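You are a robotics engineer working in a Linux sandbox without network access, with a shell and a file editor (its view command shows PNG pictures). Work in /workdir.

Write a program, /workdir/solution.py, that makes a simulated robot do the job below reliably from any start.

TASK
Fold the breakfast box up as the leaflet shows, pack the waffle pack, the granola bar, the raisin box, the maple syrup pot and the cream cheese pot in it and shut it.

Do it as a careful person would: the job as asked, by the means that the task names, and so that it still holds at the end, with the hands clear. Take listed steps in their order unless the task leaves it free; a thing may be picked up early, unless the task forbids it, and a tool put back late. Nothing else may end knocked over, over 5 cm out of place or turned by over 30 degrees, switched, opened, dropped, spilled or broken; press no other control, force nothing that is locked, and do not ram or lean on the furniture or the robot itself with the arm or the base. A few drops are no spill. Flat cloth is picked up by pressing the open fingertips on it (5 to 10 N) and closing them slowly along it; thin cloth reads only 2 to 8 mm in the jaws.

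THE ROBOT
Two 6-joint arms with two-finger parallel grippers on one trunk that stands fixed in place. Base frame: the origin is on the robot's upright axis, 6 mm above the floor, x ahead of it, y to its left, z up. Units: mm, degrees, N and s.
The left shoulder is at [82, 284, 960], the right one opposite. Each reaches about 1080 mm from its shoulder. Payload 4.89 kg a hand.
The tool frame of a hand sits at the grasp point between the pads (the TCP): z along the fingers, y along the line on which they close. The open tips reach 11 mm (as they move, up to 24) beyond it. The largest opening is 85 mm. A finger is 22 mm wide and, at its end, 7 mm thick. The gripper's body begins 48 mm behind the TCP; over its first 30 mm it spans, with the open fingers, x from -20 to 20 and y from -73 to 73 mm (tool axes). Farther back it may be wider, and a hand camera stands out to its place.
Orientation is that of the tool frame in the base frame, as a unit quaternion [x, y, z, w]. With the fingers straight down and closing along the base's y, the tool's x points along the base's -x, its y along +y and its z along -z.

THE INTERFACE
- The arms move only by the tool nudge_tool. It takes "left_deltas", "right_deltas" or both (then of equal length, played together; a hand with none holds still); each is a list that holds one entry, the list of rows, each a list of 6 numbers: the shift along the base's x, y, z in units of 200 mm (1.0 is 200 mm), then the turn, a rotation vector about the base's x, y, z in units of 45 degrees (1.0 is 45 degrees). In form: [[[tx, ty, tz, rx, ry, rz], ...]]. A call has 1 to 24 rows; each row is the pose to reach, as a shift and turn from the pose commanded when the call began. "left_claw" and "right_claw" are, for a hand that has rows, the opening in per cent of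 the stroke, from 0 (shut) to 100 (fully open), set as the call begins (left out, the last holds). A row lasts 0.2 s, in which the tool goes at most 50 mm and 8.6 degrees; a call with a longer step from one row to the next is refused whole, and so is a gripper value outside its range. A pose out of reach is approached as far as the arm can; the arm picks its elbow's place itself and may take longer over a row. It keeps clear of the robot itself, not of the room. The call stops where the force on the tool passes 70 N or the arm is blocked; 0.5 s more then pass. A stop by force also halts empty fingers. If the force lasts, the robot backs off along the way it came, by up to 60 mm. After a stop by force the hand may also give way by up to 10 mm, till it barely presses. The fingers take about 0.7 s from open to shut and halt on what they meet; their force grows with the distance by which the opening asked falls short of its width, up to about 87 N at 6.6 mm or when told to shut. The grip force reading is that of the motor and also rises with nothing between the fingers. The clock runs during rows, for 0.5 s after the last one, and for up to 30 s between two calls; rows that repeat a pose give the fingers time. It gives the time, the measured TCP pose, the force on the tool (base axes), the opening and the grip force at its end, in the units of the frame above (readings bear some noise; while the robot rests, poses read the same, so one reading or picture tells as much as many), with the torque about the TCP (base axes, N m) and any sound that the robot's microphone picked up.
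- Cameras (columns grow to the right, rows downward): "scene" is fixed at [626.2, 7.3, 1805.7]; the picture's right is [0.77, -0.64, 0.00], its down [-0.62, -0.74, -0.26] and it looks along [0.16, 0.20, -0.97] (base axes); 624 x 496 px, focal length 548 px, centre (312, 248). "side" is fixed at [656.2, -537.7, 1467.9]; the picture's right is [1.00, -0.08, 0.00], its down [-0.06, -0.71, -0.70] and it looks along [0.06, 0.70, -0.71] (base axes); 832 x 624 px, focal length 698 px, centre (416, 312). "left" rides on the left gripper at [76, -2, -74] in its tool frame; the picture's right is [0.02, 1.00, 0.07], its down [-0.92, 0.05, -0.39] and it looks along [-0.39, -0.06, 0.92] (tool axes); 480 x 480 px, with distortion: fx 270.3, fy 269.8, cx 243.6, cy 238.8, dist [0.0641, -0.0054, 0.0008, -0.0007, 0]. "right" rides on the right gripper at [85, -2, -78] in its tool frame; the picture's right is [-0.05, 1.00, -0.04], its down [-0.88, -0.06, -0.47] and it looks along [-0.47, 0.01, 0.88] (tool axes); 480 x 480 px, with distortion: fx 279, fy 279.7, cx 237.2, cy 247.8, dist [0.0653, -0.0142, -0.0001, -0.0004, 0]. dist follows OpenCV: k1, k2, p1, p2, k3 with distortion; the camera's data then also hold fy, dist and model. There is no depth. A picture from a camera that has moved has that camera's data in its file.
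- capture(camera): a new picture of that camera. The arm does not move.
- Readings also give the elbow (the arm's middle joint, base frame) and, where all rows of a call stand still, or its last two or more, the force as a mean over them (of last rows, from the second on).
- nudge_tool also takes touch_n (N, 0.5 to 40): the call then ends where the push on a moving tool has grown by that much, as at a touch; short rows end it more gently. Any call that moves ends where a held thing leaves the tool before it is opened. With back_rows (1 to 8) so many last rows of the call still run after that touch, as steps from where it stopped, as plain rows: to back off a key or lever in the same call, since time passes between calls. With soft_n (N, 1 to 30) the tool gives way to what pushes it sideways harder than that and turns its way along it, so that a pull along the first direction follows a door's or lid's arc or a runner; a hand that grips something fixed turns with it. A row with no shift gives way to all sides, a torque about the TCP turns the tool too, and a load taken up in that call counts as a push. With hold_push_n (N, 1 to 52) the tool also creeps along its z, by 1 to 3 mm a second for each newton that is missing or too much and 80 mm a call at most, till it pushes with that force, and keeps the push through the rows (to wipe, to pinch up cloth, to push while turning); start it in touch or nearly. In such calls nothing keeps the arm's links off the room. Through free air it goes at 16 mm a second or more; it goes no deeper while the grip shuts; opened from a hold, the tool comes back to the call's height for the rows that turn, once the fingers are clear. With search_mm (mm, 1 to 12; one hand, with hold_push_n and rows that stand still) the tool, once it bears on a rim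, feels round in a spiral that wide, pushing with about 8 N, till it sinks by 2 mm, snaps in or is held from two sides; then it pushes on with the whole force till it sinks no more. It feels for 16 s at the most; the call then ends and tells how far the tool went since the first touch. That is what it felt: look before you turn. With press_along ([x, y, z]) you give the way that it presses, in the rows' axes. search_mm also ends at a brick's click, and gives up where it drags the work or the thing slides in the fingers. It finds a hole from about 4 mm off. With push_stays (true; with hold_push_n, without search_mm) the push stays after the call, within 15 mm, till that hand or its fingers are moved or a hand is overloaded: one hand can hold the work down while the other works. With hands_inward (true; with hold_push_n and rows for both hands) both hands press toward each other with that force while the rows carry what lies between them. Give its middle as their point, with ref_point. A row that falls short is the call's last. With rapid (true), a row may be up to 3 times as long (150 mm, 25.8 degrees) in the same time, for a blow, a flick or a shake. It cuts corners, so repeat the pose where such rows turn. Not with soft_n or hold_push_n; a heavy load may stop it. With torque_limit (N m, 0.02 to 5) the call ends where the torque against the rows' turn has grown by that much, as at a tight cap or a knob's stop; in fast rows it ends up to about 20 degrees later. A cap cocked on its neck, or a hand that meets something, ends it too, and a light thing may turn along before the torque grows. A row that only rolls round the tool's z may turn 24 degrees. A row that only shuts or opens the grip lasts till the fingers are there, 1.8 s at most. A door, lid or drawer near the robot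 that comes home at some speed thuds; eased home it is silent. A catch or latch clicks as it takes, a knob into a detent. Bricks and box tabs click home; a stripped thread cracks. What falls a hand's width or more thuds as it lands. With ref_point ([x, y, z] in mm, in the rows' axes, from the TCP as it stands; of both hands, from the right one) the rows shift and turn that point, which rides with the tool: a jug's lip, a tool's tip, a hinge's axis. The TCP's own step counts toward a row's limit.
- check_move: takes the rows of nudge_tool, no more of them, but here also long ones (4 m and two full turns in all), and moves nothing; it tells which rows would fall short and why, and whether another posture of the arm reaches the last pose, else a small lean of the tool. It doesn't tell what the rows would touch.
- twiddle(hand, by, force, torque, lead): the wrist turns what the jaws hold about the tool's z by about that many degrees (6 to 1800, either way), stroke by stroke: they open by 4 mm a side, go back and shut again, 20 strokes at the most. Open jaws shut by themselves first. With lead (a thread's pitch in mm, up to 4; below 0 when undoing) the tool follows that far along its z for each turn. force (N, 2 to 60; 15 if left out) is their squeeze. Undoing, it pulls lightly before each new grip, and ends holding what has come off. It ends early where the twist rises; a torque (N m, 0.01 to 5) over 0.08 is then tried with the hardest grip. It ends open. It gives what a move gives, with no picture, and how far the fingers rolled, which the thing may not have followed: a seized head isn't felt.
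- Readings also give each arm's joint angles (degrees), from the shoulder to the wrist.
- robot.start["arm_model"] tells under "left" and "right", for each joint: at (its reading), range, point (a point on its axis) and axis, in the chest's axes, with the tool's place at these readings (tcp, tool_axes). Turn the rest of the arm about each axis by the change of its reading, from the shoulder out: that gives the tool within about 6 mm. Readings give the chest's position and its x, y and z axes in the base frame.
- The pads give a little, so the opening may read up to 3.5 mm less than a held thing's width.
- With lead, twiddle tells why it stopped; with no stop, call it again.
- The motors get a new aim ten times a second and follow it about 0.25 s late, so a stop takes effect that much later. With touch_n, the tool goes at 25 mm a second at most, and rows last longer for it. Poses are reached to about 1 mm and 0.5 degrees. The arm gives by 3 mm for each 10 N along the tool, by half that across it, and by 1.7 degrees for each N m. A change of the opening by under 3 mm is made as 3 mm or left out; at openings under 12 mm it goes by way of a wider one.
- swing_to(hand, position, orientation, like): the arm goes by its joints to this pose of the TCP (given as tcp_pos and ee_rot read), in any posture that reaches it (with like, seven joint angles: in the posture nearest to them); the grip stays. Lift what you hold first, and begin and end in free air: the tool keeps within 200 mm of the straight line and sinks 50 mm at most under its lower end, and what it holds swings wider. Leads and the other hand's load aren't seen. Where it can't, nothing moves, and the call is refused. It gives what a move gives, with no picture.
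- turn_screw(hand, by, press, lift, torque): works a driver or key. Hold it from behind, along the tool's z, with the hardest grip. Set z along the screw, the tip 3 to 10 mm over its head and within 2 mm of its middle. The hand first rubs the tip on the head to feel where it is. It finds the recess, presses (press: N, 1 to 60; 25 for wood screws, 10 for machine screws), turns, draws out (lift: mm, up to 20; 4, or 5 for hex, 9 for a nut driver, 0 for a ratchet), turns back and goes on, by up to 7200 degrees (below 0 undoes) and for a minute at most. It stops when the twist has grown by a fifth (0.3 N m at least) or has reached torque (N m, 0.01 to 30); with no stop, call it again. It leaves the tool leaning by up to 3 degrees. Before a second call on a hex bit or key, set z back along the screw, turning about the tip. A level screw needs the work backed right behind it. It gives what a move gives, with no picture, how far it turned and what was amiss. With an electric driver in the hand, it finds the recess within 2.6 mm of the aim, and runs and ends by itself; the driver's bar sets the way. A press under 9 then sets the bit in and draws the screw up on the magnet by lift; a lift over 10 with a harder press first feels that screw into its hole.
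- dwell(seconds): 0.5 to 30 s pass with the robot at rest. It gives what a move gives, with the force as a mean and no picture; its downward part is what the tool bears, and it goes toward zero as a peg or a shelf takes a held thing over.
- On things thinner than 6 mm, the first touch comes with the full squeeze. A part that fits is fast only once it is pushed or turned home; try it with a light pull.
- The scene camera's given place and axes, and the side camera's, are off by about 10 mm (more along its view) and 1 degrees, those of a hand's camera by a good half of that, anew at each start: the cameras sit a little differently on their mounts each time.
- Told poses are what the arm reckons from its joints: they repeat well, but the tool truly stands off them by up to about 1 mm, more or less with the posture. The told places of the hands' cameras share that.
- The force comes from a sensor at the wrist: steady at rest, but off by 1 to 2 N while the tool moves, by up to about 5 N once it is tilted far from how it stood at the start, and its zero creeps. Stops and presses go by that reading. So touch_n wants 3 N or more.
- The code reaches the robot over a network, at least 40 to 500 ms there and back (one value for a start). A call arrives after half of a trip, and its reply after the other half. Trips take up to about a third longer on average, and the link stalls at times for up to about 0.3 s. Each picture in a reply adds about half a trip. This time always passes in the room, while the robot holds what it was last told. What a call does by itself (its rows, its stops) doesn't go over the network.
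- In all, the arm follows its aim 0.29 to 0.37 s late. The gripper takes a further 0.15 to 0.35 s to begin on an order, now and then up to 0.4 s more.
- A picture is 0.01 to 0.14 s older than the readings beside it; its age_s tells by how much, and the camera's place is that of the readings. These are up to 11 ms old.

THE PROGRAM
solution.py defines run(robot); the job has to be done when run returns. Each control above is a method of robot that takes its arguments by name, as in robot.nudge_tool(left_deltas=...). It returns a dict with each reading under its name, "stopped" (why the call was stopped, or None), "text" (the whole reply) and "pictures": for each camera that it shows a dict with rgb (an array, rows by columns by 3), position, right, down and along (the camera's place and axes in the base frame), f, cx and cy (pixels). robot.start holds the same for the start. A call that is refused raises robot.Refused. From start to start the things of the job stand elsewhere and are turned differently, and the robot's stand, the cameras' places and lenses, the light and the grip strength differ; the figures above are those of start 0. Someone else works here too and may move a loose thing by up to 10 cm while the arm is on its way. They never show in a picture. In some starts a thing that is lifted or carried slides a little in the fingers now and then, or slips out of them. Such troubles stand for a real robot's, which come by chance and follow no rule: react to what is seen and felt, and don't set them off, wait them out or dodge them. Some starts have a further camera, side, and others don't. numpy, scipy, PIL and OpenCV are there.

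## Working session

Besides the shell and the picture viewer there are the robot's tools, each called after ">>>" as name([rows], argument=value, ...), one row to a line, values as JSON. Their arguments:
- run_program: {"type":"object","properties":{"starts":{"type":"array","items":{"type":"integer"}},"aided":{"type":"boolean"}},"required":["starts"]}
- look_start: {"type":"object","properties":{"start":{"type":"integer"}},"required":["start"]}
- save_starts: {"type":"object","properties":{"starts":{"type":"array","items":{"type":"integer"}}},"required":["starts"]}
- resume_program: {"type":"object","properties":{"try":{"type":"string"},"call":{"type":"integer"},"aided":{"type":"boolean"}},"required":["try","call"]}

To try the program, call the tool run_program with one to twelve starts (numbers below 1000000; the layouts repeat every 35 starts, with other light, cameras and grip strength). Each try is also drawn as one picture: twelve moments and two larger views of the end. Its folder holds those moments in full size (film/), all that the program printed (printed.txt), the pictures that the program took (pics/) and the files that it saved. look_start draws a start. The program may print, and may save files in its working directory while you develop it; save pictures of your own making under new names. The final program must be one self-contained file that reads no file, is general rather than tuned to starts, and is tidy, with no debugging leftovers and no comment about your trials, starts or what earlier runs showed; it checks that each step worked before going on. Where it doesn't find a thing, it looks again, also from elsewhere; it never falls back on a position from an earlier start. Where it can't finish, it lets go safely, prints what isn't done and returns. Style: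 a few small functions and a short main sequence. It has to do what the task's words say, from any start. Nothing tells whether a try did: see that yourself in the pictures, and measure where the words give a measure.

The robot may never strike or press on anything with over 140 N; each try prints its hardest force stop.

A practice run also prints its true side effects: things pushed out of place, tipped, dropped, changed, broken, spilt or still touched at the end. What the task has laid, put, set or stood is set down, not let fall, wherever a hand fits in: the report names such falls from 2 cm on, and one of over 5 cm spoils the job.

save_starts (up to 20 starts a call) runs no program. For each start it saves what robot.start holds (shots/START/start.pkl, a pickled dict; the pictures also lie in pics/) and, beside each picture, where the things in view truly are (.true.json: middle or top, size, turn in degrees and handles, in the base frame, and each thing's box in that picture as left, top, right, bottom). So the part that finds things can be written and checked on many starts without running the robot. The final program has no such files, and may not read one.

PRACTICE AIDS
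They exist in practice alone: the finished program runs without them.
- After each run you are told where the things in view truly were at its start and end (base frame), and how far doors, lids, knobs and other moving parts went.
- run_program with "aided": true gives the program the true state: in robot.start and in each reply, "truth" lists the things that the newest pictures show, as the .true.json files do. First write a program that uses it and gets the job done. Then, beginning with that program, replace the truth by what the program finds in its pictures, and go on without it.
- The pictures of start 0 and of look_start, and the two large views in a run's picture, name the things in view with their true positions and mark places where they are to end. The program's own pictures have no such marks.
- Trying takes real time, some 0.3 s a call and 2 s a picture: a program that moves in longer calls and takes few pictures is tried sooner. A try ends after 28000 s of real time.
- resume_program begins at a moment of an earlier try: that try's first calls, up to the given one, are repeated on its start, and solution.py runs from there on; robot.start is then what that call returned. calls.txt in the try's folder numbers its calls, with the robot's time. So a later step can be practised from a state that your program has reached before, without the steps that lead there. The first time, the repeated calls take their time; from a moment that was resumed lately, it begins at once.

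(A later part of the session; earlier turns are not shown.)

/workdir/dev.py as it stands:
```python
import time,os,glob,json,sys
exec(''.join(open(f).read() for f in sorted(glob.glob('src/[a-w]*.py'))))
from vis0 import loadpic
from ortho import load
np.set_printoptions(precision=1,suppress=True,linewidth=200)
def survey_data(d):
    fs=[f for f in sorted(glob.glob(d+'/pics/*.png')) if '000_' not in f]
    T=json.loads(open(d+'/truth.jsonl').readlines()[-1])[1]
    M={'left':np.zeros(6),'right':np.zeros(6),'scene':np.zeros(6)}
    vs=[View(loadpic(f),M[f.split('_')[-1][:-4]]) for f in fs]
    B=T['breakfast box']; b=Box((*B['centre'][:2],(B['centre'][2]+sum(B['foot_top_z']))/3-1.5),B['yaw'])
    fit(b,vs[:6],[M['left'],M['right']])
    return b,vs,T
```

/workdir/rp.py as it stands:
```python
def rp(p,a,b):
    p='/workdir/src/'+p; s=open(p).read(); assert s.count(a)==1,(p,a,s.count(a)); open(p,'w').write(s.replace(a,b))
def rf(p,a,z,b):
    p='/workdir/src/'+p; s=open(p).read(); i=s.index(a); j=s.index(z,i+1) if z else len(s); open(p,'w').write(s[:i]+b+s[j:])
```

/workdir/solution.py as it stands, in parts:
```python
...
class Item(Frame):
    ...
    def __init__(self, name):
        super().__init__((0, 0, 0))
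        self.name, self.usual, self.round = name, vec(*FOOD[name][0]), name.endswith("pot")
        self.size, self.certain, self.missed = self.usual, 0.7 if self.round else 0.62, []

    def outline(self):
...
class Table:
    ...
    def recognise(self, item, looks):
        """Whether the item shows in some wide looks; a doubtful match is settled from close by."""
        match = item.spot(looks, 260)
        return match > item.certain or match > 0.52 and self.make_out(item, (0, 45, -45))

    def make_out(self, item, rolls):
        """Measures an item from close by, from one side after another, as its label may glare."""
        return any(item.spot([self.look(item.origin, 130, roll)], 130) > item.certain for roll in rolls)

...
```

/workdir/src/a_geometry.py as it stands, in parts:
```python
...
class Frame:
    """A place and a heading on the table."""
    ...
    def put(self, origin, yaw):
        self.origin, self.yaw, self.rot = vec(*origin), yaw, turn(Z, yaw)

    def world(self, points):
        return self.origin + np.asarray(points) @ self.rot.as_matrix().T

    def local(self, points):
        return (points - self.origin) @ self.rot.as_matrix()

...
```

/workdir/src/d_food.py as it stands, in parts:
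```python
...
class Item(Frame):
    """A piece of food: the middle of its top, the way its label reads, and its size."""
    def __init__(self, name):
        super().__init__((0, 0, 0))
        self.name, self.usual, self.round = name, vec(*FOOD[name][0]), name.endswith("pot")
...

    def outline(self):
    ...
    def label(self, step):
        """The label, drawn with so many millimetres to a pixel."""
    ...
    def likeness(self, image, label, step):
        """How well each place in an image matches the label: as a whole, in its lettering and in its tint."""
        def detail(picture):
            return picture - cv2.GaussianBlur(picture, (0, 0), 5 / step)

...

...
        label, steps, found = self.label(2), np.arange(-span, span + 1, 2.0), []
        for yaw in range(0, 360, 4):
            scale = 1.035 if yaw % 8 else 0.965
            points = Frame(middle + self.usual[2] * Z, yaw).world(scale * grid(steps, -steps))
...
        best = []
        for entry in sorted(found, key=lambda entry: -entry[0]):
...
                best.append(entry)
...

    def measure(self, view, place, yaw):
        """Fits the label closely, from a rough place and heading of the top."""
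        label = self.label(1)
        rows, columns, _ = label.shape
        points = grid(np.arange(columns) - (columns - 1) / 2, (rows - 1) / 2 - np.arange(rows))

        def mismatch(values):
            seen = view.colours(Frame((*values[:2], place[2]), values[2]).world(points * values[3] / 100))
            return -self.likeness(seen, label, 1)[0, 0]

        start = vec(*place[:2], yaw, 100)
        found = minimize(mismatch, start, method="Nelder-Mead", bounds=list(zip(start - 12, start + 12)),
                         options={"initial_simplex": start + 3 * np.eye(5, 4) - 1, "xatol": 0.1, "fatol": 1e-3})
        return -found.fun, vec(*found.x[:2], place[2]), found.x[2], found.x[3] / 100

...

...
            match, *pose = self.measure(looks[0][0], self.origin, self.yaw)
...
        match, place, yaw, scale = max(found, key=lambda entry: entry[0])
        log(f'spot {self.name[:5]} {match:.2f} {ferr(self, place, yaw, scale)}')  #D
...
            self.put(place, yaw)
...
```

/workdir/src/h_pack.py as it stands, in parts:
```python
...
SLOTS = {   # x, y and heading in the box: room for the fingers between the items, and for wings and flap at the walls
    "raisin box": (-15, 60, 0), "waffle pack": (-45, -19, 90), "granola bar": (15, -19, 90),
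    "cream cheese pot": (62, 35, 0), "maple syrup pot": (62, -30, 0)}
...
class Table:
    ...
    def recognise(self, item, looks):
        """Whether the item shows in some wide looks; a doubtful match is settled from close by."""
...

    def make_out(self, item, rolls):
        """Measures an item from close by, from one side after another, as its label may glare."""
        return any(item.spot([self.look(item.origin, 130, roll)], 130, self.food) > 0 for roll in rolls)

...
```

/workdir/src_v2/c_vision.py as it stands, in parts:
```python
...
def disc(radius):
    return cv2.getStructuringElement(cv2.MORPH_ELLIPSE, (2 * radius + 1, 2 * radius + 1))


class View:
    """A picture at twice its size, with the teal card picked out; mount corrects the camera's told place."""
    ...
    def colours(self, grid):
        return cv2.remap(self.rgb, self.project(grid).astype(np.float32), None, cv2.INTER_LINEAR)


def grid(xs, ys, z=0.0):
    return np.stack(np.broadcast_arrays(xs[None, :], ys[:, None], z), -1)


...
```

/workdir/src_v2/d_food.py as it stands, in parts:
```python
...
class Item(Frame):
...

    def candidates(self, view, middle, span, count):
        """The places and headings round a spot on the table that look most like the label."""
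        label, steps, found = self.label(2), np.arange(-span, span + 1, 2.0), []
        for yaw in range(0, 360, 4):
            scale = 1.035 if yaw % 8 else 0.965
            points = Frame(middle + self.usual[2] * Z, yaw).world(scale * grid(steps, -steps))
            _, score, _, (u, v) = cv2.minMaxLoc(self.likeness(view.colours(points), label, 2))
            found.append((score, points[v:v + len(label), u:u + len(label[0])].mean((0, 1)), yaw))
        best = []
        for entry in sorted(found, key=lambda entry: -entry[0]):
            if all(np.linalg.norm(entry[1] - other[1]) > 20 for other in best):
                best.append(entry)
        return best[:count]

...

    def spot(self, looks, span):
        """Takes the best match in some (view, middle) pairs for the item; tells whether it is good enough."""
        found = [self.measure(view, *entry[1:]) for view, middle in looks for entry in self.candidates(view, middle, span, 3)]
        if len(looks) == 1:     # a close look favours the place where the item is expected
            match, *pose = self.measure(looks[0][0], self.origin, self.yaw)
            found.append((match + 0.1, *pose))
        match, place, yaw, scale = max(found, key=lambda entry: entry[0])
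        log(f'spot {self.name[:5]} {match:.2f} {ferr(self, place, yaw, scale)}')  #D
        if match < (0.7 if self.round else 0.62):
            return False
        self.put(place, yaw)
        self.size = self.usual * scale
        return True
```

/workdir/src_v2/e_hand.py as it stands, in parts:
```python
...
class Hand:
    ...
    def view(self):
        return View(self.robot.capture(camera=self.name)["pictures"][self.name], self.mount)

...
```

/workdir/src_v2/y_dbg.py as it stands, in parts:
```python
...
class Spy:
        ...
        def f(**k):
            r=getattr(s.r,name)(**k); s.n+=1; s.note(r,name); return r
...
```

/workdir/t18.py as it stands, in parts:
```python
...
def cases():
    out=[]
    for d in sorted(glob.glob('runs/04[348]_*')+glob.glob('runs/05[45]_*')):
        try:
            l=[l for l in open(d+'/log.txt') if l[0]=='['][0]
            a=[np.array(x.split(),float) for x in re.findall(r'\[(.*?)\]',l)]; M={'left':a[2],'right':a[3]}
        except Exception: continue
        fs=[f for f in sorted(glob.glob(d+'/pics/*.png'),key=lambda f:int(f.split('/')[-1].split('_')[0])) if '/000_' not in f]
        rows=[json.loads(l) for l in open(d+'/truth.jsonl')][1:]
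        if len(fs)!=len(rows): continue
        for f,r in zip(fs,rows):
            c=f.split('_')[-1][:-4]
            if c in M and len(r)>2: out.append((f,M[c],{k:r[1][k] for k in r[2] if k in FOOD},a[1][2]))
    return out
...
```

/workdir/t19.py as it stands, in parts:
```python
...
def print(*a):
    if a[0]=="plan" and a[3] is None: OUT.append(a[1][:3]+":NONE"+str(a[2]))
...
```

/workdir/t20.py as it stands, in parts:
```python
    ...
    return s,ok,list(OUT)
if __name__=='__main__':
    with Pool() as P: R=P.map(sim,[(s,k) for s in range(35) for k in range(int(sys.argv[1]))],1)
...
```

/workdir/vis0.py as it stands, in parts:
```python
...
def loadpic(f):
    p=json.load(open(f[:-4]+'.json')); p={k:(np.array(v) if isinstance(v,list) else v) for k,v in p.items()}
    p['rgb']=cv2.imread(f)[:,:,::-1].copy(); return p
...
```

View /tmp/a.png

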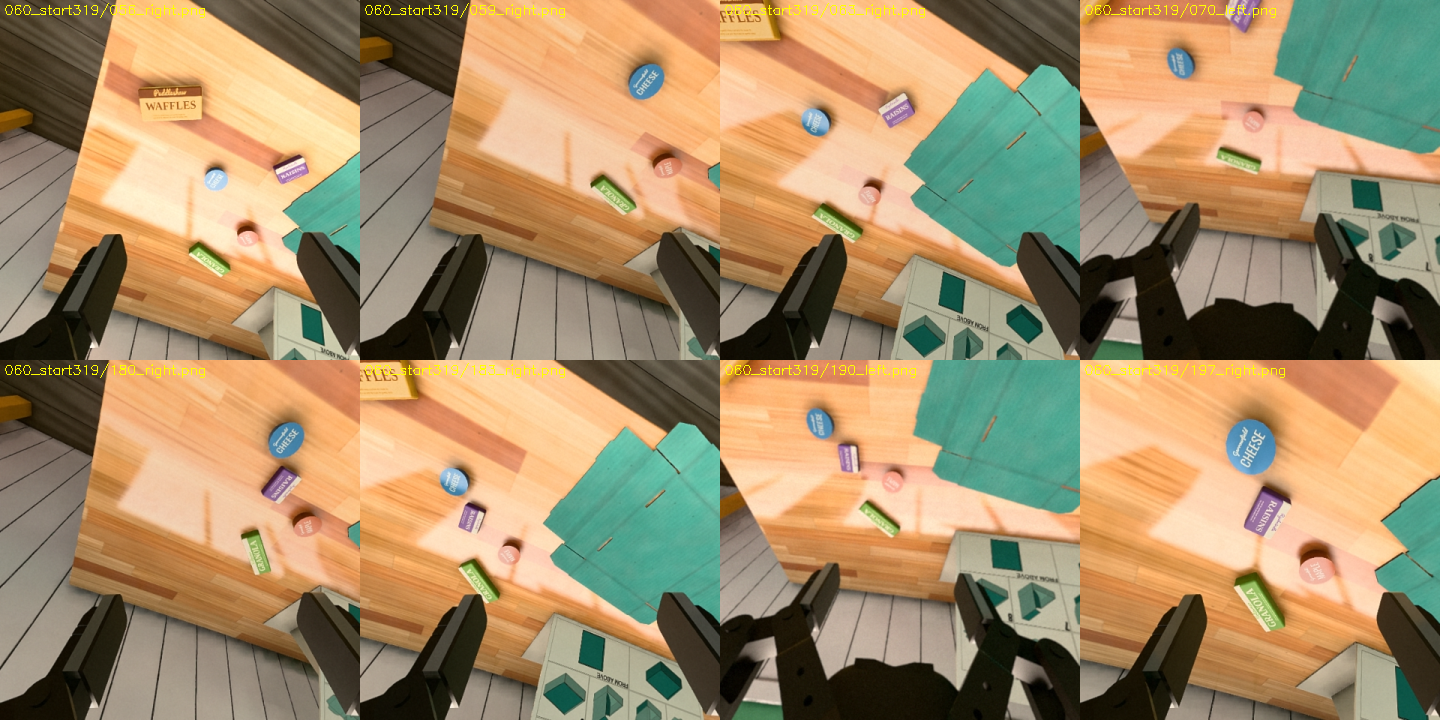

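```bash
cd /workdir && python3 - <<'E'
from rp import *
rp('d_food.py','self.size, self.certain, self.missed = self.usual, 0.7 if self.round else 0.62, []\n','self.size, self.known, self.missed = self.usual, False, []\n')
rp('d_food.py','def candidates(self, view, middle, span, count):','def candidates(self, view, middle, span, others):')
rp('d_food.py','that look most like the label."""','that look most like the label, other items apart."""')
rp('d_food.py','''        for yaw in range(0, 360, 4):
            scale''','''        for yaw in range(0, 360, 4):
            scale''')
rf('d_food.py','            _, score, _, (u, v) = cv2.minMaxLoc','    def measure','''            scores = self.likeness(view.colours(points), label, 2)
            rows, columns = scores.shape
            places = (points[:rows, :columns] + points[-rows:, -columns:]) / 2
            for other in others:
                scores[(abs(other.local(places)) < other.size / 2 + 8).all(-1)] = -1
            found.append((scores.max(), places.reshape(-1, 3)[scores.argmax()], yaw))
        best = []
        for entry in sorted(found, key=lambda entry: -entry[0]):
            if all(np.linalg.norm(entry[1] - other[1]) > 20 or abs(entry[2] - other[2]) > 45 for other in best):
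                best.append(entry)
        return best[:6]

''')
rf('d_food.py','    def spot(self, looks, span):',None,'''    def spot(self, looks, span, food):
        """Takes the best match in some (view, middle) pairs for the item; gives how far it is better than need be."""
        others, close = [other for other in food if other.known and other is not self], len(looks) == 1
        found = [self.measure(view, *entry[1:]) for view, middle in looks for entry in self.candidates(view, middle, span, others)]
        if close:       # favours the place where the item is expected
            match, *pose = self.measure(looks[0][0], self.origin, self.yaw)
            found.append((match + 0.1 * self.known, *pose))
        match, place, yaw, scale = max(found, key=lambda entry: entry[0])
        log(f'spot {self.name[:5]} {match:.2f} {ferr(self, place, yaw, scale)}')  #D
        margin = match - (0.7 if self.round else 0.62)
        if margin > 0 or not close:
            self.put(place, yaw)
            self.size, self.known = self.usual * scale, margin > 0
        return margin


''')
rf('h_pack.py','        match = item.spot(looks, 260)','    def make_out','''        margin = item.spot(looks, 260, self.food)
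        return margin > 0 or margin > -0.15 and self.make_out(item, (0, 45, -45))

''')
rp('h_pack.py','], 130) > item.certain for roll in rolls)','], 130, self.food) > 0 for roll in rolls)')
E
cat > t21.py <<'E'
exec(open('dev.py').read())
import re,pickle
from multiprocessing import Pool
cv2.setNumThreads(1)
def log(*a): pass
def ferr(*a): return ''
def one(d):
    l=[l for l in open(d+'/log.txt') if l[0]=='['][0]
    a=[np.array(x.split(),float) for x in re.findall(r'\[(.*?)\]',l)]; M={'left':a[2],'right':a[3]}
    edge=Frame(a[0],float(l.split(']')[1].split()[0]))
    fs=[f for f in sorted(glob.glob(d+'/pics/*.png'),key=lambda f:int(f.split('/')[-1].split('_')[0])) if '/000_' not in f]
    T=[json.loads(l) for l in open(d+'/truth.jsonl')][12][1]
    looks=[(View(loadpic(f),M[f.split('_')[-1][:-4]]),edge.world((x,y,0))) for f,(y,x) in zip(fs[8:12],[(y,x) for y in (-450,-230) for x in (130,310)])]
    food=[Item(n) for n in SLOTS]
    for it in food: t=T[it.name]; it.put((*t['centre'][:2],edge.origin[2]+it.usual[2]),t['yaw']); it.known=True
    s=d[5:]
    for it in food[3:]:
        ideal=max(it.measure(v,it.origin,it.yaw)[0] for v,_ in looks)
        F=[it.measure(v,*e[1:]) for v,m in looks for e in it.candidates(v,m,260,[o for o in food[:4] if o is not it])]
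        tr=[f[0] for f in F if np.linalg.norm(f[1]-it.origin)<8]; fa=[f[0] for f in F if np.linalg.norm(f[1]-it.origin)>=8]
        s+=f"  {it.name[:3]} {ideal:.2f} {max(tr,default=0):.2f} f{max(fa):.2f}"
    return s
if __name__=='__main__':
    ds=sorted(sum([glob.glob(f'runs/{r}*') for r in sys.argv[1:]],[]))
    with Pool() as P: print('\n'.join(P.map(one,ds,1)))
E
time python3 t21.py 060 054 055 048
```

```text
048_start154  cre 0.63 0.59 f0.46  map 0.85 0.85 f0.58
048_start176  cre 0.84 0.84 f0.46  map 0.89 0.89 f0.56
048_start178  cre 0.83 0.83 f0.49  map 0.87 0.87 f0.60
048_start180  cre 0.82 0.82 f0.43  map 0.87 0.87 f0.58
048_start181  cre 0.82 0.83 f0.47  map 0.87 0.87 f0.59
048_start182  cre 0.84 0.84 f0.45  map 0.87 0.88 f0.57
048_start184  cre 0.83 0.83 f0.45  map 0.84 0.84 f0.55
048_start185  cre 0.83 0.83 f0.49  map 0.88 0.88 f0.57
054_start187  cre 0.79 0.79 f0.43  map 0.87 0.87 f0.56
054_start188  cre 0.84 0.84 f0.42  map 0.87 0.87 f0.55
054_start191  cre 0.83 0.83 f0.49  map 0.83 0.83 f0.56
054_start193  cre 0.84 0.84 f0.47  map 0.88 0.88 f0.56
054_start194  cre 0.83 0.83 f0.46  map 0.87 0.87 f0.50
054_start195  cre 0.84 0.84 f0.45  map 0.88 0.88 f0.58
054_start196  cre 0.67 0.67 f0.45  map 0.86 0.86 f0.54
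054_start198  cre 0.83 0.83 f0.48  map 0.85 0.85 f0.57
055_start177  cre 0.84 0.84 f0.47  map 0.89 0.89 f0.55
055_start189  cre 0.71 0.71 f0.50  map 0.87 0.87 f0.55
055_start199  cre 0.84 0.84 f0.47  map 0.87 0.87 f0.54
055_start200  cre 0.84 0.84 f0.49  map 0.87 0.87 f0.57
055_start201  cre 0.83 0.83 f0.45  map 0.86 0.86 f0.53
055_start202  cre 0.84 0.84 f0.44  map 0.87 0.87 f0.54
055_start204  cre 0.71 0.71 f0.45  map 0.87 0.87 f0.56
055_start205  cre 0.83 0.84 f0.48  map 0.88 0.88 f0.59
055_start206  cre 0.70 0.70 f0.46  map 0.78 0.78 f0.57
055_start207  cre 0.84 0.84 f0.49  map 0.89 0.89 f0.56
055_start208  cre 0.84 0.84 f0.46  map 0.87 0.87 f0.54
055_start209  cre 0.83 0.83 f0.46  map 0.86 0.86 f0.55
060_start191  cre 0.84 0.84 f0.49  map 0.83 0.83 f0.56
060_start193  cre 0.84 0.84 f0.47  map 0.88 0.88 f0.59
060_start206  cre 0.83 0.83 f0.38  map 0.86 0.86 f0.59
060_start315  cre 0.59 0.59 f0.41  map 0.87 0.87 f0.57
060_start319  cre 0.83 0.83 f0.40  map 0.79 0.00 f0.53
060_start330  cre 0.83 0.83 f0.39  map 0.87 0.87 f0.54
real	3m31.263s
user	6m48.717s
sys	0m7.249s
```

```bash
cd /workdir && cat > /tmp/q.py <<'E'
src=open('t21.py').read().split("    s=d[5:]")[0]+"    return looks,food,edge\n"; exec(src)
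ims=[]
for d in ('060_start319','048_start178','060_start193','055_start205'):
    looks,food,edge=one('runs/'+d); it=food[4]; g=np.arange(-35,35,.5); crop=lambda v,p,y: v.colours(Frame(p,y).world(grid(g,-g))); row=[]
    for v,m in looks:
        s,p,y,sc=it.measure(v,it.origin,it.yaw); c=it.candidates(v,p-19*Z,20,[])[0]; cs=it.candidates(v,m,260,food[:4])
        print(d,round(s,2),'coarse',round(c[0],2),[round(float(e[0]),2) for e in cs]); row.append(crop(v,p,y))
    F=sorted([(it.measure(v,*e[1:]),v) for v,m in looks for e in it.candidates(v,m,260,food[:4])],key=lambda e:-e[0][0])
    row+=[crop(v,f[1],f[2]) for f,v in F if np.linalg.norm(f[1]-it.origin)>8][:6]
    ims.append(np.hstack(row))
cv2.imwrite('/tmp/a.png',np.vstack(ims)[...,::-1].astype(np.uint8))
E
python3 /tmp/q.py
```

```text
060_start319 0.62 coarse 0.39 [0.61, 0.59, 0.58, 0.58, 0.58, 0.57]
060_start319 0.79 coarse 0.59 [0.6, 0.59, 0.59, 0.59, 0.58, 0.56]
060_start319 0.66 coarse 0.5 [0.62, 0.58, 0.58, 0.58, 0.57, 0.56]
060_start319 0.65 coarse 0.53 [0.6, 0.58, 0.57, 0.56, 0.56, 0.55]
048_start178 0.83 coarse 0.74 [0.75, 0.65, 0.62, 0.6, 0.6, 0.58]
048_start178 0.87 coarse 0.8 [0.88, 0.6, 0.58, 0.57, 0.56, 0.56]
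048_start178 0.87 coarse 0.8 [0.85, 0.61, 0.59, 0.58, 0.57, 0.57]
048_start178 0.15 coarse 0.44 [0.6, 0.54, 0.53, 0.52, 0.52, 0.52]
060_start193 0.83 coarse 0.69 [0.66, 0.64, 0.62, 0.61, 0.59, 0.59]
060_start193 0.88 coarse 0.8 [0.84, 0.61, 0.58, 0.56, 0.56, 0.55]
060_start193 0.85 coarse 0.76 [0.84, 0.6, 0.58, 0.56, 0.55, 0.55]
060_start193 0.87 coarse 0.77 [0.84, 0.59, 0.59, 0.57, 0.54, 0.53]
055_start205 0.88 coarse 0.76 [0.81, 0.61, 0.61, 0.58, 0.58, 0.57]
055_start205 -0.01 coarse 0.12 [0.6, 0.6, 0.56, 0.55, 0.54, 0.53]
055_start205 0.88 coarse 0.78 [0.82, 0.59, 0.59, 0.57, 0.55, 0.54]
055_start205 -0.41 coarse -0.36 [0.61, 0.57, 0.56, 0.56, 0.52, 0.52]
```

View /tmp/a.png

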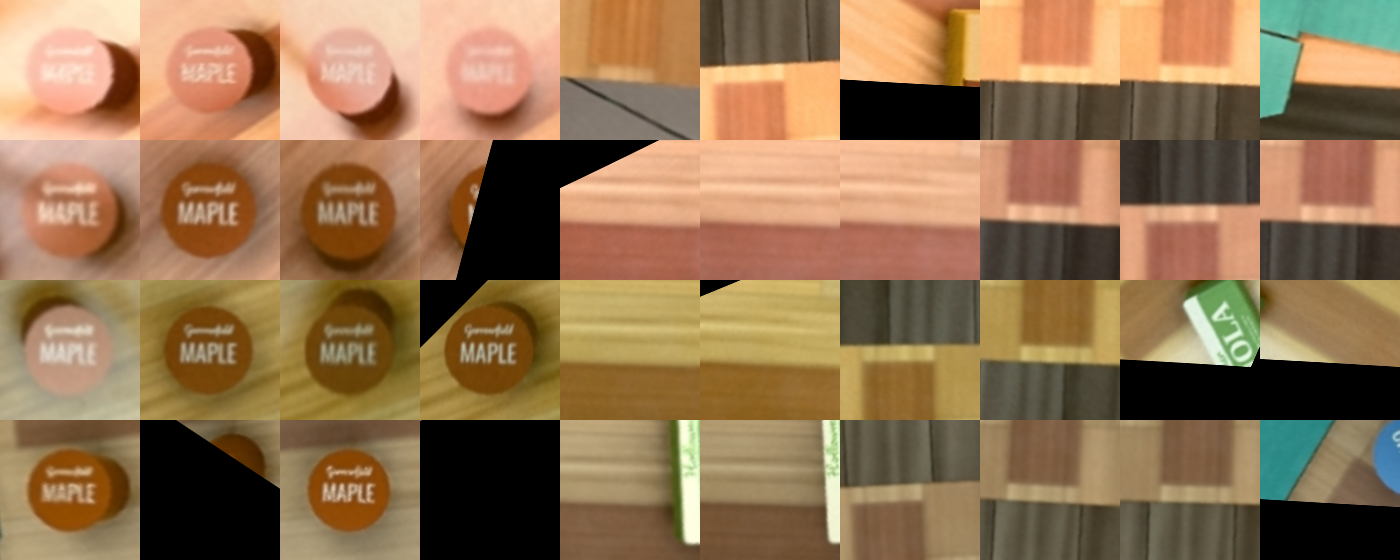

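```bash
cd /workdir && python3 - <<'E'
from rp import *
rp('d_food.py','''        def detail(picture):
''','''        def detail(picture):
            if self.round:      # keeps the light letters, but not the edge of a glare or a plank
                picture = cv2.morphologyEx(picture, cv2.MORPH_TOPHAT, disc(8 // step))
''')
E
python3 /tmp/q.py; time python3 t21.py 060 054_start196 055_start189 055_start204 055_start206 048_start154 048_start178 048_start181; python3 t18.py
```

```text
060_start319 0.61 coarse 0.48 [0.6, 0.6, 0.54, 0.5, 0.48, 0.48]
060_start319 0.78 coarse 0.61 [0.63, 0.59, 0.55, 0.55, 0.54, 0.53]
060_start319 0.63 coarse 0.46 [0.54, 0.51, 0.49, 0.46, 0.44, 0.4]
060_start319 0.63 coarse 0.48 [0.58, 0.55, 0.55, 0.5, 0.5, 0.47]
048_start178 0.83 coarse 0.74 [0.72, 0.63, 0.63, 0.61, 0.54, 0.53]
048_start178 0.87 coarse 0.77 [0.84, 0.51, 0.5, 0.5, 0.49, 0.47]
048_start178 0.87 coarse 0.76 [0.8, 0.56, 0.55, 0.52, 0.5, 0.49]
048_start178 0.24 coarse 0.29 [0.5, 0.5, 0.5, 0.49, 0.45, 0.44]
060_start193 0.82 coarse 0.69 [0.72, 0.61, 0.6, 0.55, 0.52, 0.47]
060_start193 0.88 coarse 0.77 [0.8, 0.6, 0.57, 0.56, 0.55, 0.52]
060_start193 0.86 coarse 0.72 [0.79, 0.5, 0.47, 0.47, 0.46, 0.46]
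060_start193 0.87 coarse 0.75 [0.83, 0.48, 0.47, 0.46, 0.45, 0.45]
055_start205 0.88 coarse 0.73 [0.79, 0.62, 0.61, 0.6, 0.56, 0.52]
055_start205 -0.01 coarse 0.11 [0.49, 0.48, 0.47, 0.47, 0.47, 0.47]
055_start205 0.88 coarse 0.74 [0.78, 0.51, 0.46, 0.45, 0.41, 0.4]
055_start205 -0.41 coarse -0.36 [0.48, 0.46, 0.43, 0.42, 0.41, 0.38]
048_start154  cre 0.58 0.52 f0.43  map 0.85 0.85 f0.54
048_start178  cre 0.83 0.83 f0.36  map 0.87 0.87 f0.55
048_start181  cre 0.82 0.82 f0.35  map 0.87 0.87 f0.56
054_start196  cre 0.66 0.66 f0.28  map 0.86 0.86 f0.54
055_start189  cre 0.68 0.68 f0.29  map 0.87 0.87 f0.53
055_start204  cre 0.67 0.67 f0.35  map 0.87 0.87 f0.53
055_start206  cre 0.67 0.67 f0.30  map 0.79 0.79 f0.51
060_start191  cre 0.83 0.83 f0.31  map 0.87 0.87 f0.54
060_start193  cre 0.83 0.83 f0.31  map 0.88 0.88 f0.56
060_start206  cre 0.82 0.82 f0.26  map 0.85 0.85 f0.55
060_start315  cre 0.52 0.52 f0.39  map 0.87 0.87 f0.56
060_start319  cre 0.83 0.82 f0.29  map 0.78 0.78 f0.53
060_start330  cre 0.83 0.83 f0.37  map 0.87 0.87 f0.53
2246
cream cheese pot 0 69 [54. 60. 68. 76. 79. 82.]
cream cheese pot 200 236 [51. 61. 73. 80. 82. 83.]
cream cheese pot 280 270 [-8.  2. 58. 73. 80. 83.]
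cream cheese pot 360 175 [ 7. 36. 64. 74. 81. 83.]
cream cheese pot 450 231 [-86. -82.  23.  55.  67.  79.]
[('048_start154/pics/177_left.png', np.float64(0.44)), ('054_start195/pics/671_right.png', np.float64(0.49)), ('054_start196/pics/680_right.png', np.float64(0.51)), ('043_start0/pics/645_right.png', np.float64(0.56)), ('048_start182/pics/510_right.png', np.float64(0.59)), ('048_start184/pics/471_right.png', np.float64(0.59)), ('048_start178/pics/687_right.png', np.float64(0.6)), ('043_start0/pics/155_right.png', np.float64(0.6))]
maple syrup pot 0 78 [39. 48. 76. 82. 85. 87.]
maple syrup pot 200 208 [22. 73. 84. 86. 87. 88.]
maple syrup pot 280 259 [-80. -55.  67.  84.  86.  88.]
maple syrup pot 360 197 [31. 68. 76. 82. 85. 87.]
maple syrup pot 450 127 [ 1.  3. 57. 72. 79. 84.]
[('055_start200/pics/499_right.png', np.float64(0.32)), ('054_start198/pics/579_right.png', np.float64(0.38)), ('044_start173/pics/514_left.png', np.float64(0.4)), ('048_start176/pics/612_right.png', np.float64(0.49)), ('043_start0/pics/526_right.png', np.float64(0.54)), ('055_start202/pics/561_right.png', np.float64(0.59)), ('043_start2/pics/647_left.png', np.float64(0.62)), ('055_start209/pics/678_left.png', np.float64(0.65))]
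real	1m30.861s
user	2m45.740s
sys	0m2.397s
```

```bash
cd /workdir && python3 - <<'E'
from rp import *
rp('c_vision.py','def misfit(','''def roundness(image, radius):
    """How much of a circle round each pixel runs along an edge."""
    slope = cv2.Sobel(image, -1, 1, 0) + 1j * cv2.Sobel(image, -1, 0, 1)
    edges = (slope ** 2).sum(-1) / ((abs(slope) ** 2).sum(-1) + 1000)
    steps = np.arange(-radius, radius + 1)
    offsets = steps + 1j * steps[:, None]
    ring = (offsets / radius) ** 2 * (abs(abs(offsets) - radius) < 0.7)
    return (cv2.filter2D(edges.real, -1, ring.real) + cv2.filter2D(edges.imag, -1, ring.imag)) / abs(ring).sum()


def misfit(''')
E
cat > /tmp/q2.py <<'E'
src=open('t21.py').read().split("    s=d[5:]")[0]+"    return looks,food,edge\n"; exec(src)
for d in sorted(glob.glob('runs/060*')+glob.glob('runs/048*')+glob.glob('runs/054*')+glob.glob('runs/055*')):
    looks,food,edge=one(d); tr=[[],[]]; fa=[]
    for v,m in looks:
        st=np.arange(-260,261,2.); P=Frame(m+19*Z).world(grid(st,-st)); R=roundness(v.colours(P),11); rest=np.ones(R.shape,bool)
        for t,it in zip(tr,food[3:]):
            D=np.linalg.norm(P-it.origin,axis=-1); t.append(round(100*R[D<5].max(initial=0))); rest&=D>35
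        fa.append(R[rest].max())
    print(d[14:],tr,round(100*max(fa)),end=' | ')
E
python3 /tmp/q2.py
```

```text
154 [[0, 41, 0, 93], [63, 85, 68, 87]] 64 | 176 [[97, 91, 97, 0], [90, 41, 90, 24]] 61 | 178 [[96, 97, 96, 71], [65, 91, 88, 25]] 63 | 180 [[90, 96, 0, 0], [96, 0, 97, 0]] 58 | 181 [[58, 97, 0, 95], [79, 89, 76, 80]] 55 | 182 [[97, 0, 97, 0], [90, 91, 95, 0]] 55 | 184 [[95, 92, 95, 0], [84, 29, 93, 17]] 54 | 185 [[96, 95, 96, 89], [90, 87, 88, 0]] 56 | 187 [[72, 64, 98, 96], [88, 15, 96, 14]] 53 | 188 [[91, 96, 84, 97], [82, 89, 75, 21]] 54 | 191 [[93, 97, 94, 96], [85, 83, 89, 80]] 65 | 193 [[15, 0, 98, 0], [75, 93, 84, 82]] 55 | 194 [[86, 83, 91, 87], [67, 68, 0, 0]] 55 | 195 [[96, 97, 96, 21], [93, 0, 0, 0]] 55 | 196 [[96, 91, 94, 93], [92, 93, 95, 25]] 63 | 198 [[80, 9, 96, 35], [76, 85, 85, 89]] 55 | 177 [[91, 89, 96, 33], [80, 80, 80, 16]] 60 | 189 [[0, 44, 0, 92], [79, 88, 70, 85]] 52 | 199 [[93, 96, 95, 95], [64, 84, 72, 84]] 50 | 200 [[98, 90, 96, 0], [84, 0, 83, 0]] 54 | 201 [[92, 94, 94, 95], [84, 84, 90, 30]] 49 | 202 [[98, 98, 98, 0], [86, 89, 89, 55]] 62 | 204 [[0, 94, 0, 96], [91, 0, 98, 0]] 55 | 205 [[90, 89, 93, 91], [81, 15, 88, 0]] 56 | 206 [[90, 89, 0, 90], [81, 86, 0, 57]] 67 | 207 [[97, 95, 98, 32], [93, 44, 88, 0]] 51 | 208 [[92, 95, 63, 63], [91, 73, 97, 0]] 54 | 209 [[97, 0, 97, 0], [92, 14, 92, 0]] 55 | 191 [[93, 97, 94, 96], [86, 81, 87, 74]] 66 | 193 [[15, 0, 98, 0], [75, 94, 86, 87]] 52 | 206 [[94, 96, 96, 98], [84, 85, 92, 59]] 52 | 315 [[0, 65, 0, 93], [84, 80, 82, 28]] 63 | 319 [[92, 96, 94, 94], [78, 77, 66, 74]] 50 | 330 [[95, 91, 93, 0], [73, 73, 70, 76]] 54 | 
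```

```bash
cd /workdir && python3 - <<'E'
from rp import *
rf('d_food.py','    def candidates(','    def measure','''    def candidates(self, view, middle, span, others):
        """The places and headings round a spot on the table that look most like the label, other items apart."""
        label, steps, found = self.label(2), np.arange(-span, span + 1, 2.0), []
        for yaw in range(0, 360, 4):
            scale = 1.035 if yaw % 8 else 0.965
            points = Frame(middle + self.usual[2] * Z, yaw).world(scale * grid(steps, -steps))
            image = view.colours(points)
            scores = self.likeness(image, label, 2)
            rows, columns = scores.shape
            places = (points[:rows, :columns] + points[-rows:, -columns:]) / 2
            for other in others:
                scores[(abs(other.local(places)) < other.size / 2 + 8).all(-1)] = 0
            if self.round:
                scores *= roundness(image, 11)[len(label) // 2:, len(label[0]) // 2:][:rows, :columns] > 0.5
            found.append((scores.max(), places.reshape(-1, 3)[scores.argmax()], yaw))
        best = []
        for score, place, yaw in sorted(found, key=lambda entry: -entry[0]):
            if score > 0.1 and all(np.linalg.norm(place - other[0]) > 20 or abs(yaw - other[1]) > 45 for other in best):
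                best.append((place, yaw))
        return best[:5]

''')
rf('d_food.py','    def spot(',None,'''    def spot(self, looks, span, food):
        """Takes the best match in some (view, middle) pairs for the item; gives how far it is better than need be."""
        others, close = [other for other in food if other.known and other is not self], len(looks) == 1
        found = [self.measure(view, *pose) for view, middle in looks for pose in self.candidates(view, middle, span, others)]
        if close:       # favours the place where the item is expected
            match, *pose = self.measure(looks[0][0], self.origin, self.yaw)
            found.append((match + 0.05 * self.known, *pose))
        match, place, yaw, scale = max(found, key=lambda entry: entry[0], default=(0, self.origin, self.yaw, 1))
        log(f'spot {self.name[:5]} {match:.2f} {ferr(self, place, yaw, scale)}')  #D
        margin = match - (0.66 if self.round else 0.6)
        if margin > 0 or not close:
            self.put(place, yaw)
            self.size, self.known = self.usual * scale, margin > 0
        return margin


''')
rp('h_pack.py','margin > -0.15 and','item.round and margin > -0.2 and')
rp('h_pack.py','a doubtful match is settled','a doubtful match on a small pot is settled')
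E
sed -i 's/it.measure(v,\*e\[1:\])/it.measure(v,*e)/; s/max(fa)/max(fa,default=0)/; s/for it in food\[3:\]:/for n,it in enumerate(food):/; s/\[o for o in food\[:4\] if o is not it\]/food[:n]/; s/{ideal:.2f} {max(tr,default=0):.2f} f{max(fa,default=0):.2f}/{100*max(tr,default=0):.0f}\/{100*max(fa,default=0):.0f}/; /ideal=max/d' t21.py; time python3 t21.py 060 054 048 055_start189 055_start204
```

```text
048_start154  rai 90/42  waf 78/49  gra 85/47  cre 52/39  map 85/29
048_start176  rai 90/57  waf 75/48  gra 84/46  cre 84/17  map 89/30
048_start178  rai 89/56  waf 78/51  gra 80/37  cre 83/0  map 87/14
048_start180  rai 89/63  waf 77/49  gra 84/49  cre 82/25  map 88/36
048_start181  rai 83/52  waf 76/49  gra 85/45  cre 82/46  map 87/26
048_start182  rai 90/47  waf 78/47  gra 83/38  cre 83/24  map 87/24
048_start184  rai 89/56  waf 77/47  gra 82/41  cre 82/22  map 85/35
048_start185  rai 88/49  waf 75/47  gra 83/43  cre 83/26  map 88/0
054_start187  rai 82/33  waf 78/48  gra 83/44  cre 77/30  map 88/26
054_start188  rai 90/68  waf 77/51  gra 83/41  cre 84/0  map 87/41
054_start191  rai 90/56  waf 66/47  gra 78/41  cre 83/21  map 87/38
054_start193  rai 88/63  waf 78/48  gra 84/42  cre 83/26  map 88/6
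054_start194  rai 89/58  waf 76/46  gra 80/45  cre 82/22  map 87/41
054_start195  rai 89/67  waf 78/46  gra 82/42  cre 83/22  map 88/37
054_start196  rai 88/36  waf 78/50  gra 82/43  cre 66/24  map 86/0
054_start198  rai 90/59  waf 77/46  gra 85/45  cre 82/22  map 85/42
055_start189  rai 89/2  waf 78/52  gra 84/47  cre 68/17  map 87/32
055_start204  rai 90/64  waf 77/47  gra 79/43  cre 67/35  map 87/27
060_start191  rai 90/57  waf 66/46  gra 77/41  cre 83/18  map 87/23
060_start193  rai 88/63  waf 78/48  gra 84/40  cre 83/19  map 88/24
060_start206  rai 91/73  waf 74/48  gra 82/47  cre 82/26  map 85/27
060_start315  rai 89/0  waf 77/48  gra 84/45  cre 52/36  map 87/0
060_start319  rai 88/51  waf 75/49  gra 79/38  cre 82/29  map 78/14
060_start330  rai 82/36  waf 75/46  gra 81/43  cre 83/25  map 87/25
real	7m8.720s
user	13m58.937s
sys	0m9.760s
```

```bash
cd /workdir && cat > /tmp/q3.py <<'E'
src=open('t21.py').read().split("    s=d[5:]")[0]+"    return looks,food,edge\n"; exec(src)
for d in ('060_start206','054_start188','054_start195','055_start204','048_start180','054_start198'):
    looks,food,edge=one('runs/'+d); it=food[0]; out=[]
    for others in ([],food[1:]):
        F=[it.measure(v,*e) for v,m in looks for e in it.candidates(v,m,260,others)]
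        f=max((f for f in F if np.linalg.norm(f[1]-it.origin)>8),key=lambda f:f[0]); o=min(food,key=lambda o:np.linalg.norm(o.origin-f[1]))
        out.append(f"{f[0]:.2f} {o.name} {np.linalg.norm(o.origin-f[1]):.0f}")
    print(d,out)
E
python3 /tmp/q3.py; grep -n 'FOOD' src/*.py
```

```text
060_start206 ['0.73 raisin box 17', '0.73 raisin box 17']
054_start188 ['0.68 raisin box 18', '0.68 raisin box 18']
054_start195 ['0.67 raisin box 16', '0.67 raisin box 16']
055_start204 ['0.64 raisin box 12', '0.64 raisin box 12']
048_start180 ['0.63 raisin box 19', '0.63 raisin box 19']
054_start198 ['0.59 raisin box 11', '0.59 raisin box 11']
src/d_food.py:4:FOOD = {    # usual size, word on the label, its letters' height, the label's colour and its ink
src/d_food.py:17:        self.name, self.usual, self.round = name, vec(*FOOD[name][0]), name.endswith("pot")
src/d_food.py:32:        (length, width, _), word, letters, colour, ink = FOOD[self.name]
```

```bash
cd /workdir && ./bf && cp solution.py final_v3.py && python3 -m pyflakes solution.py 2>&1 | head
```

```text
1074 lines
python3.13: No module named pyflakes
```

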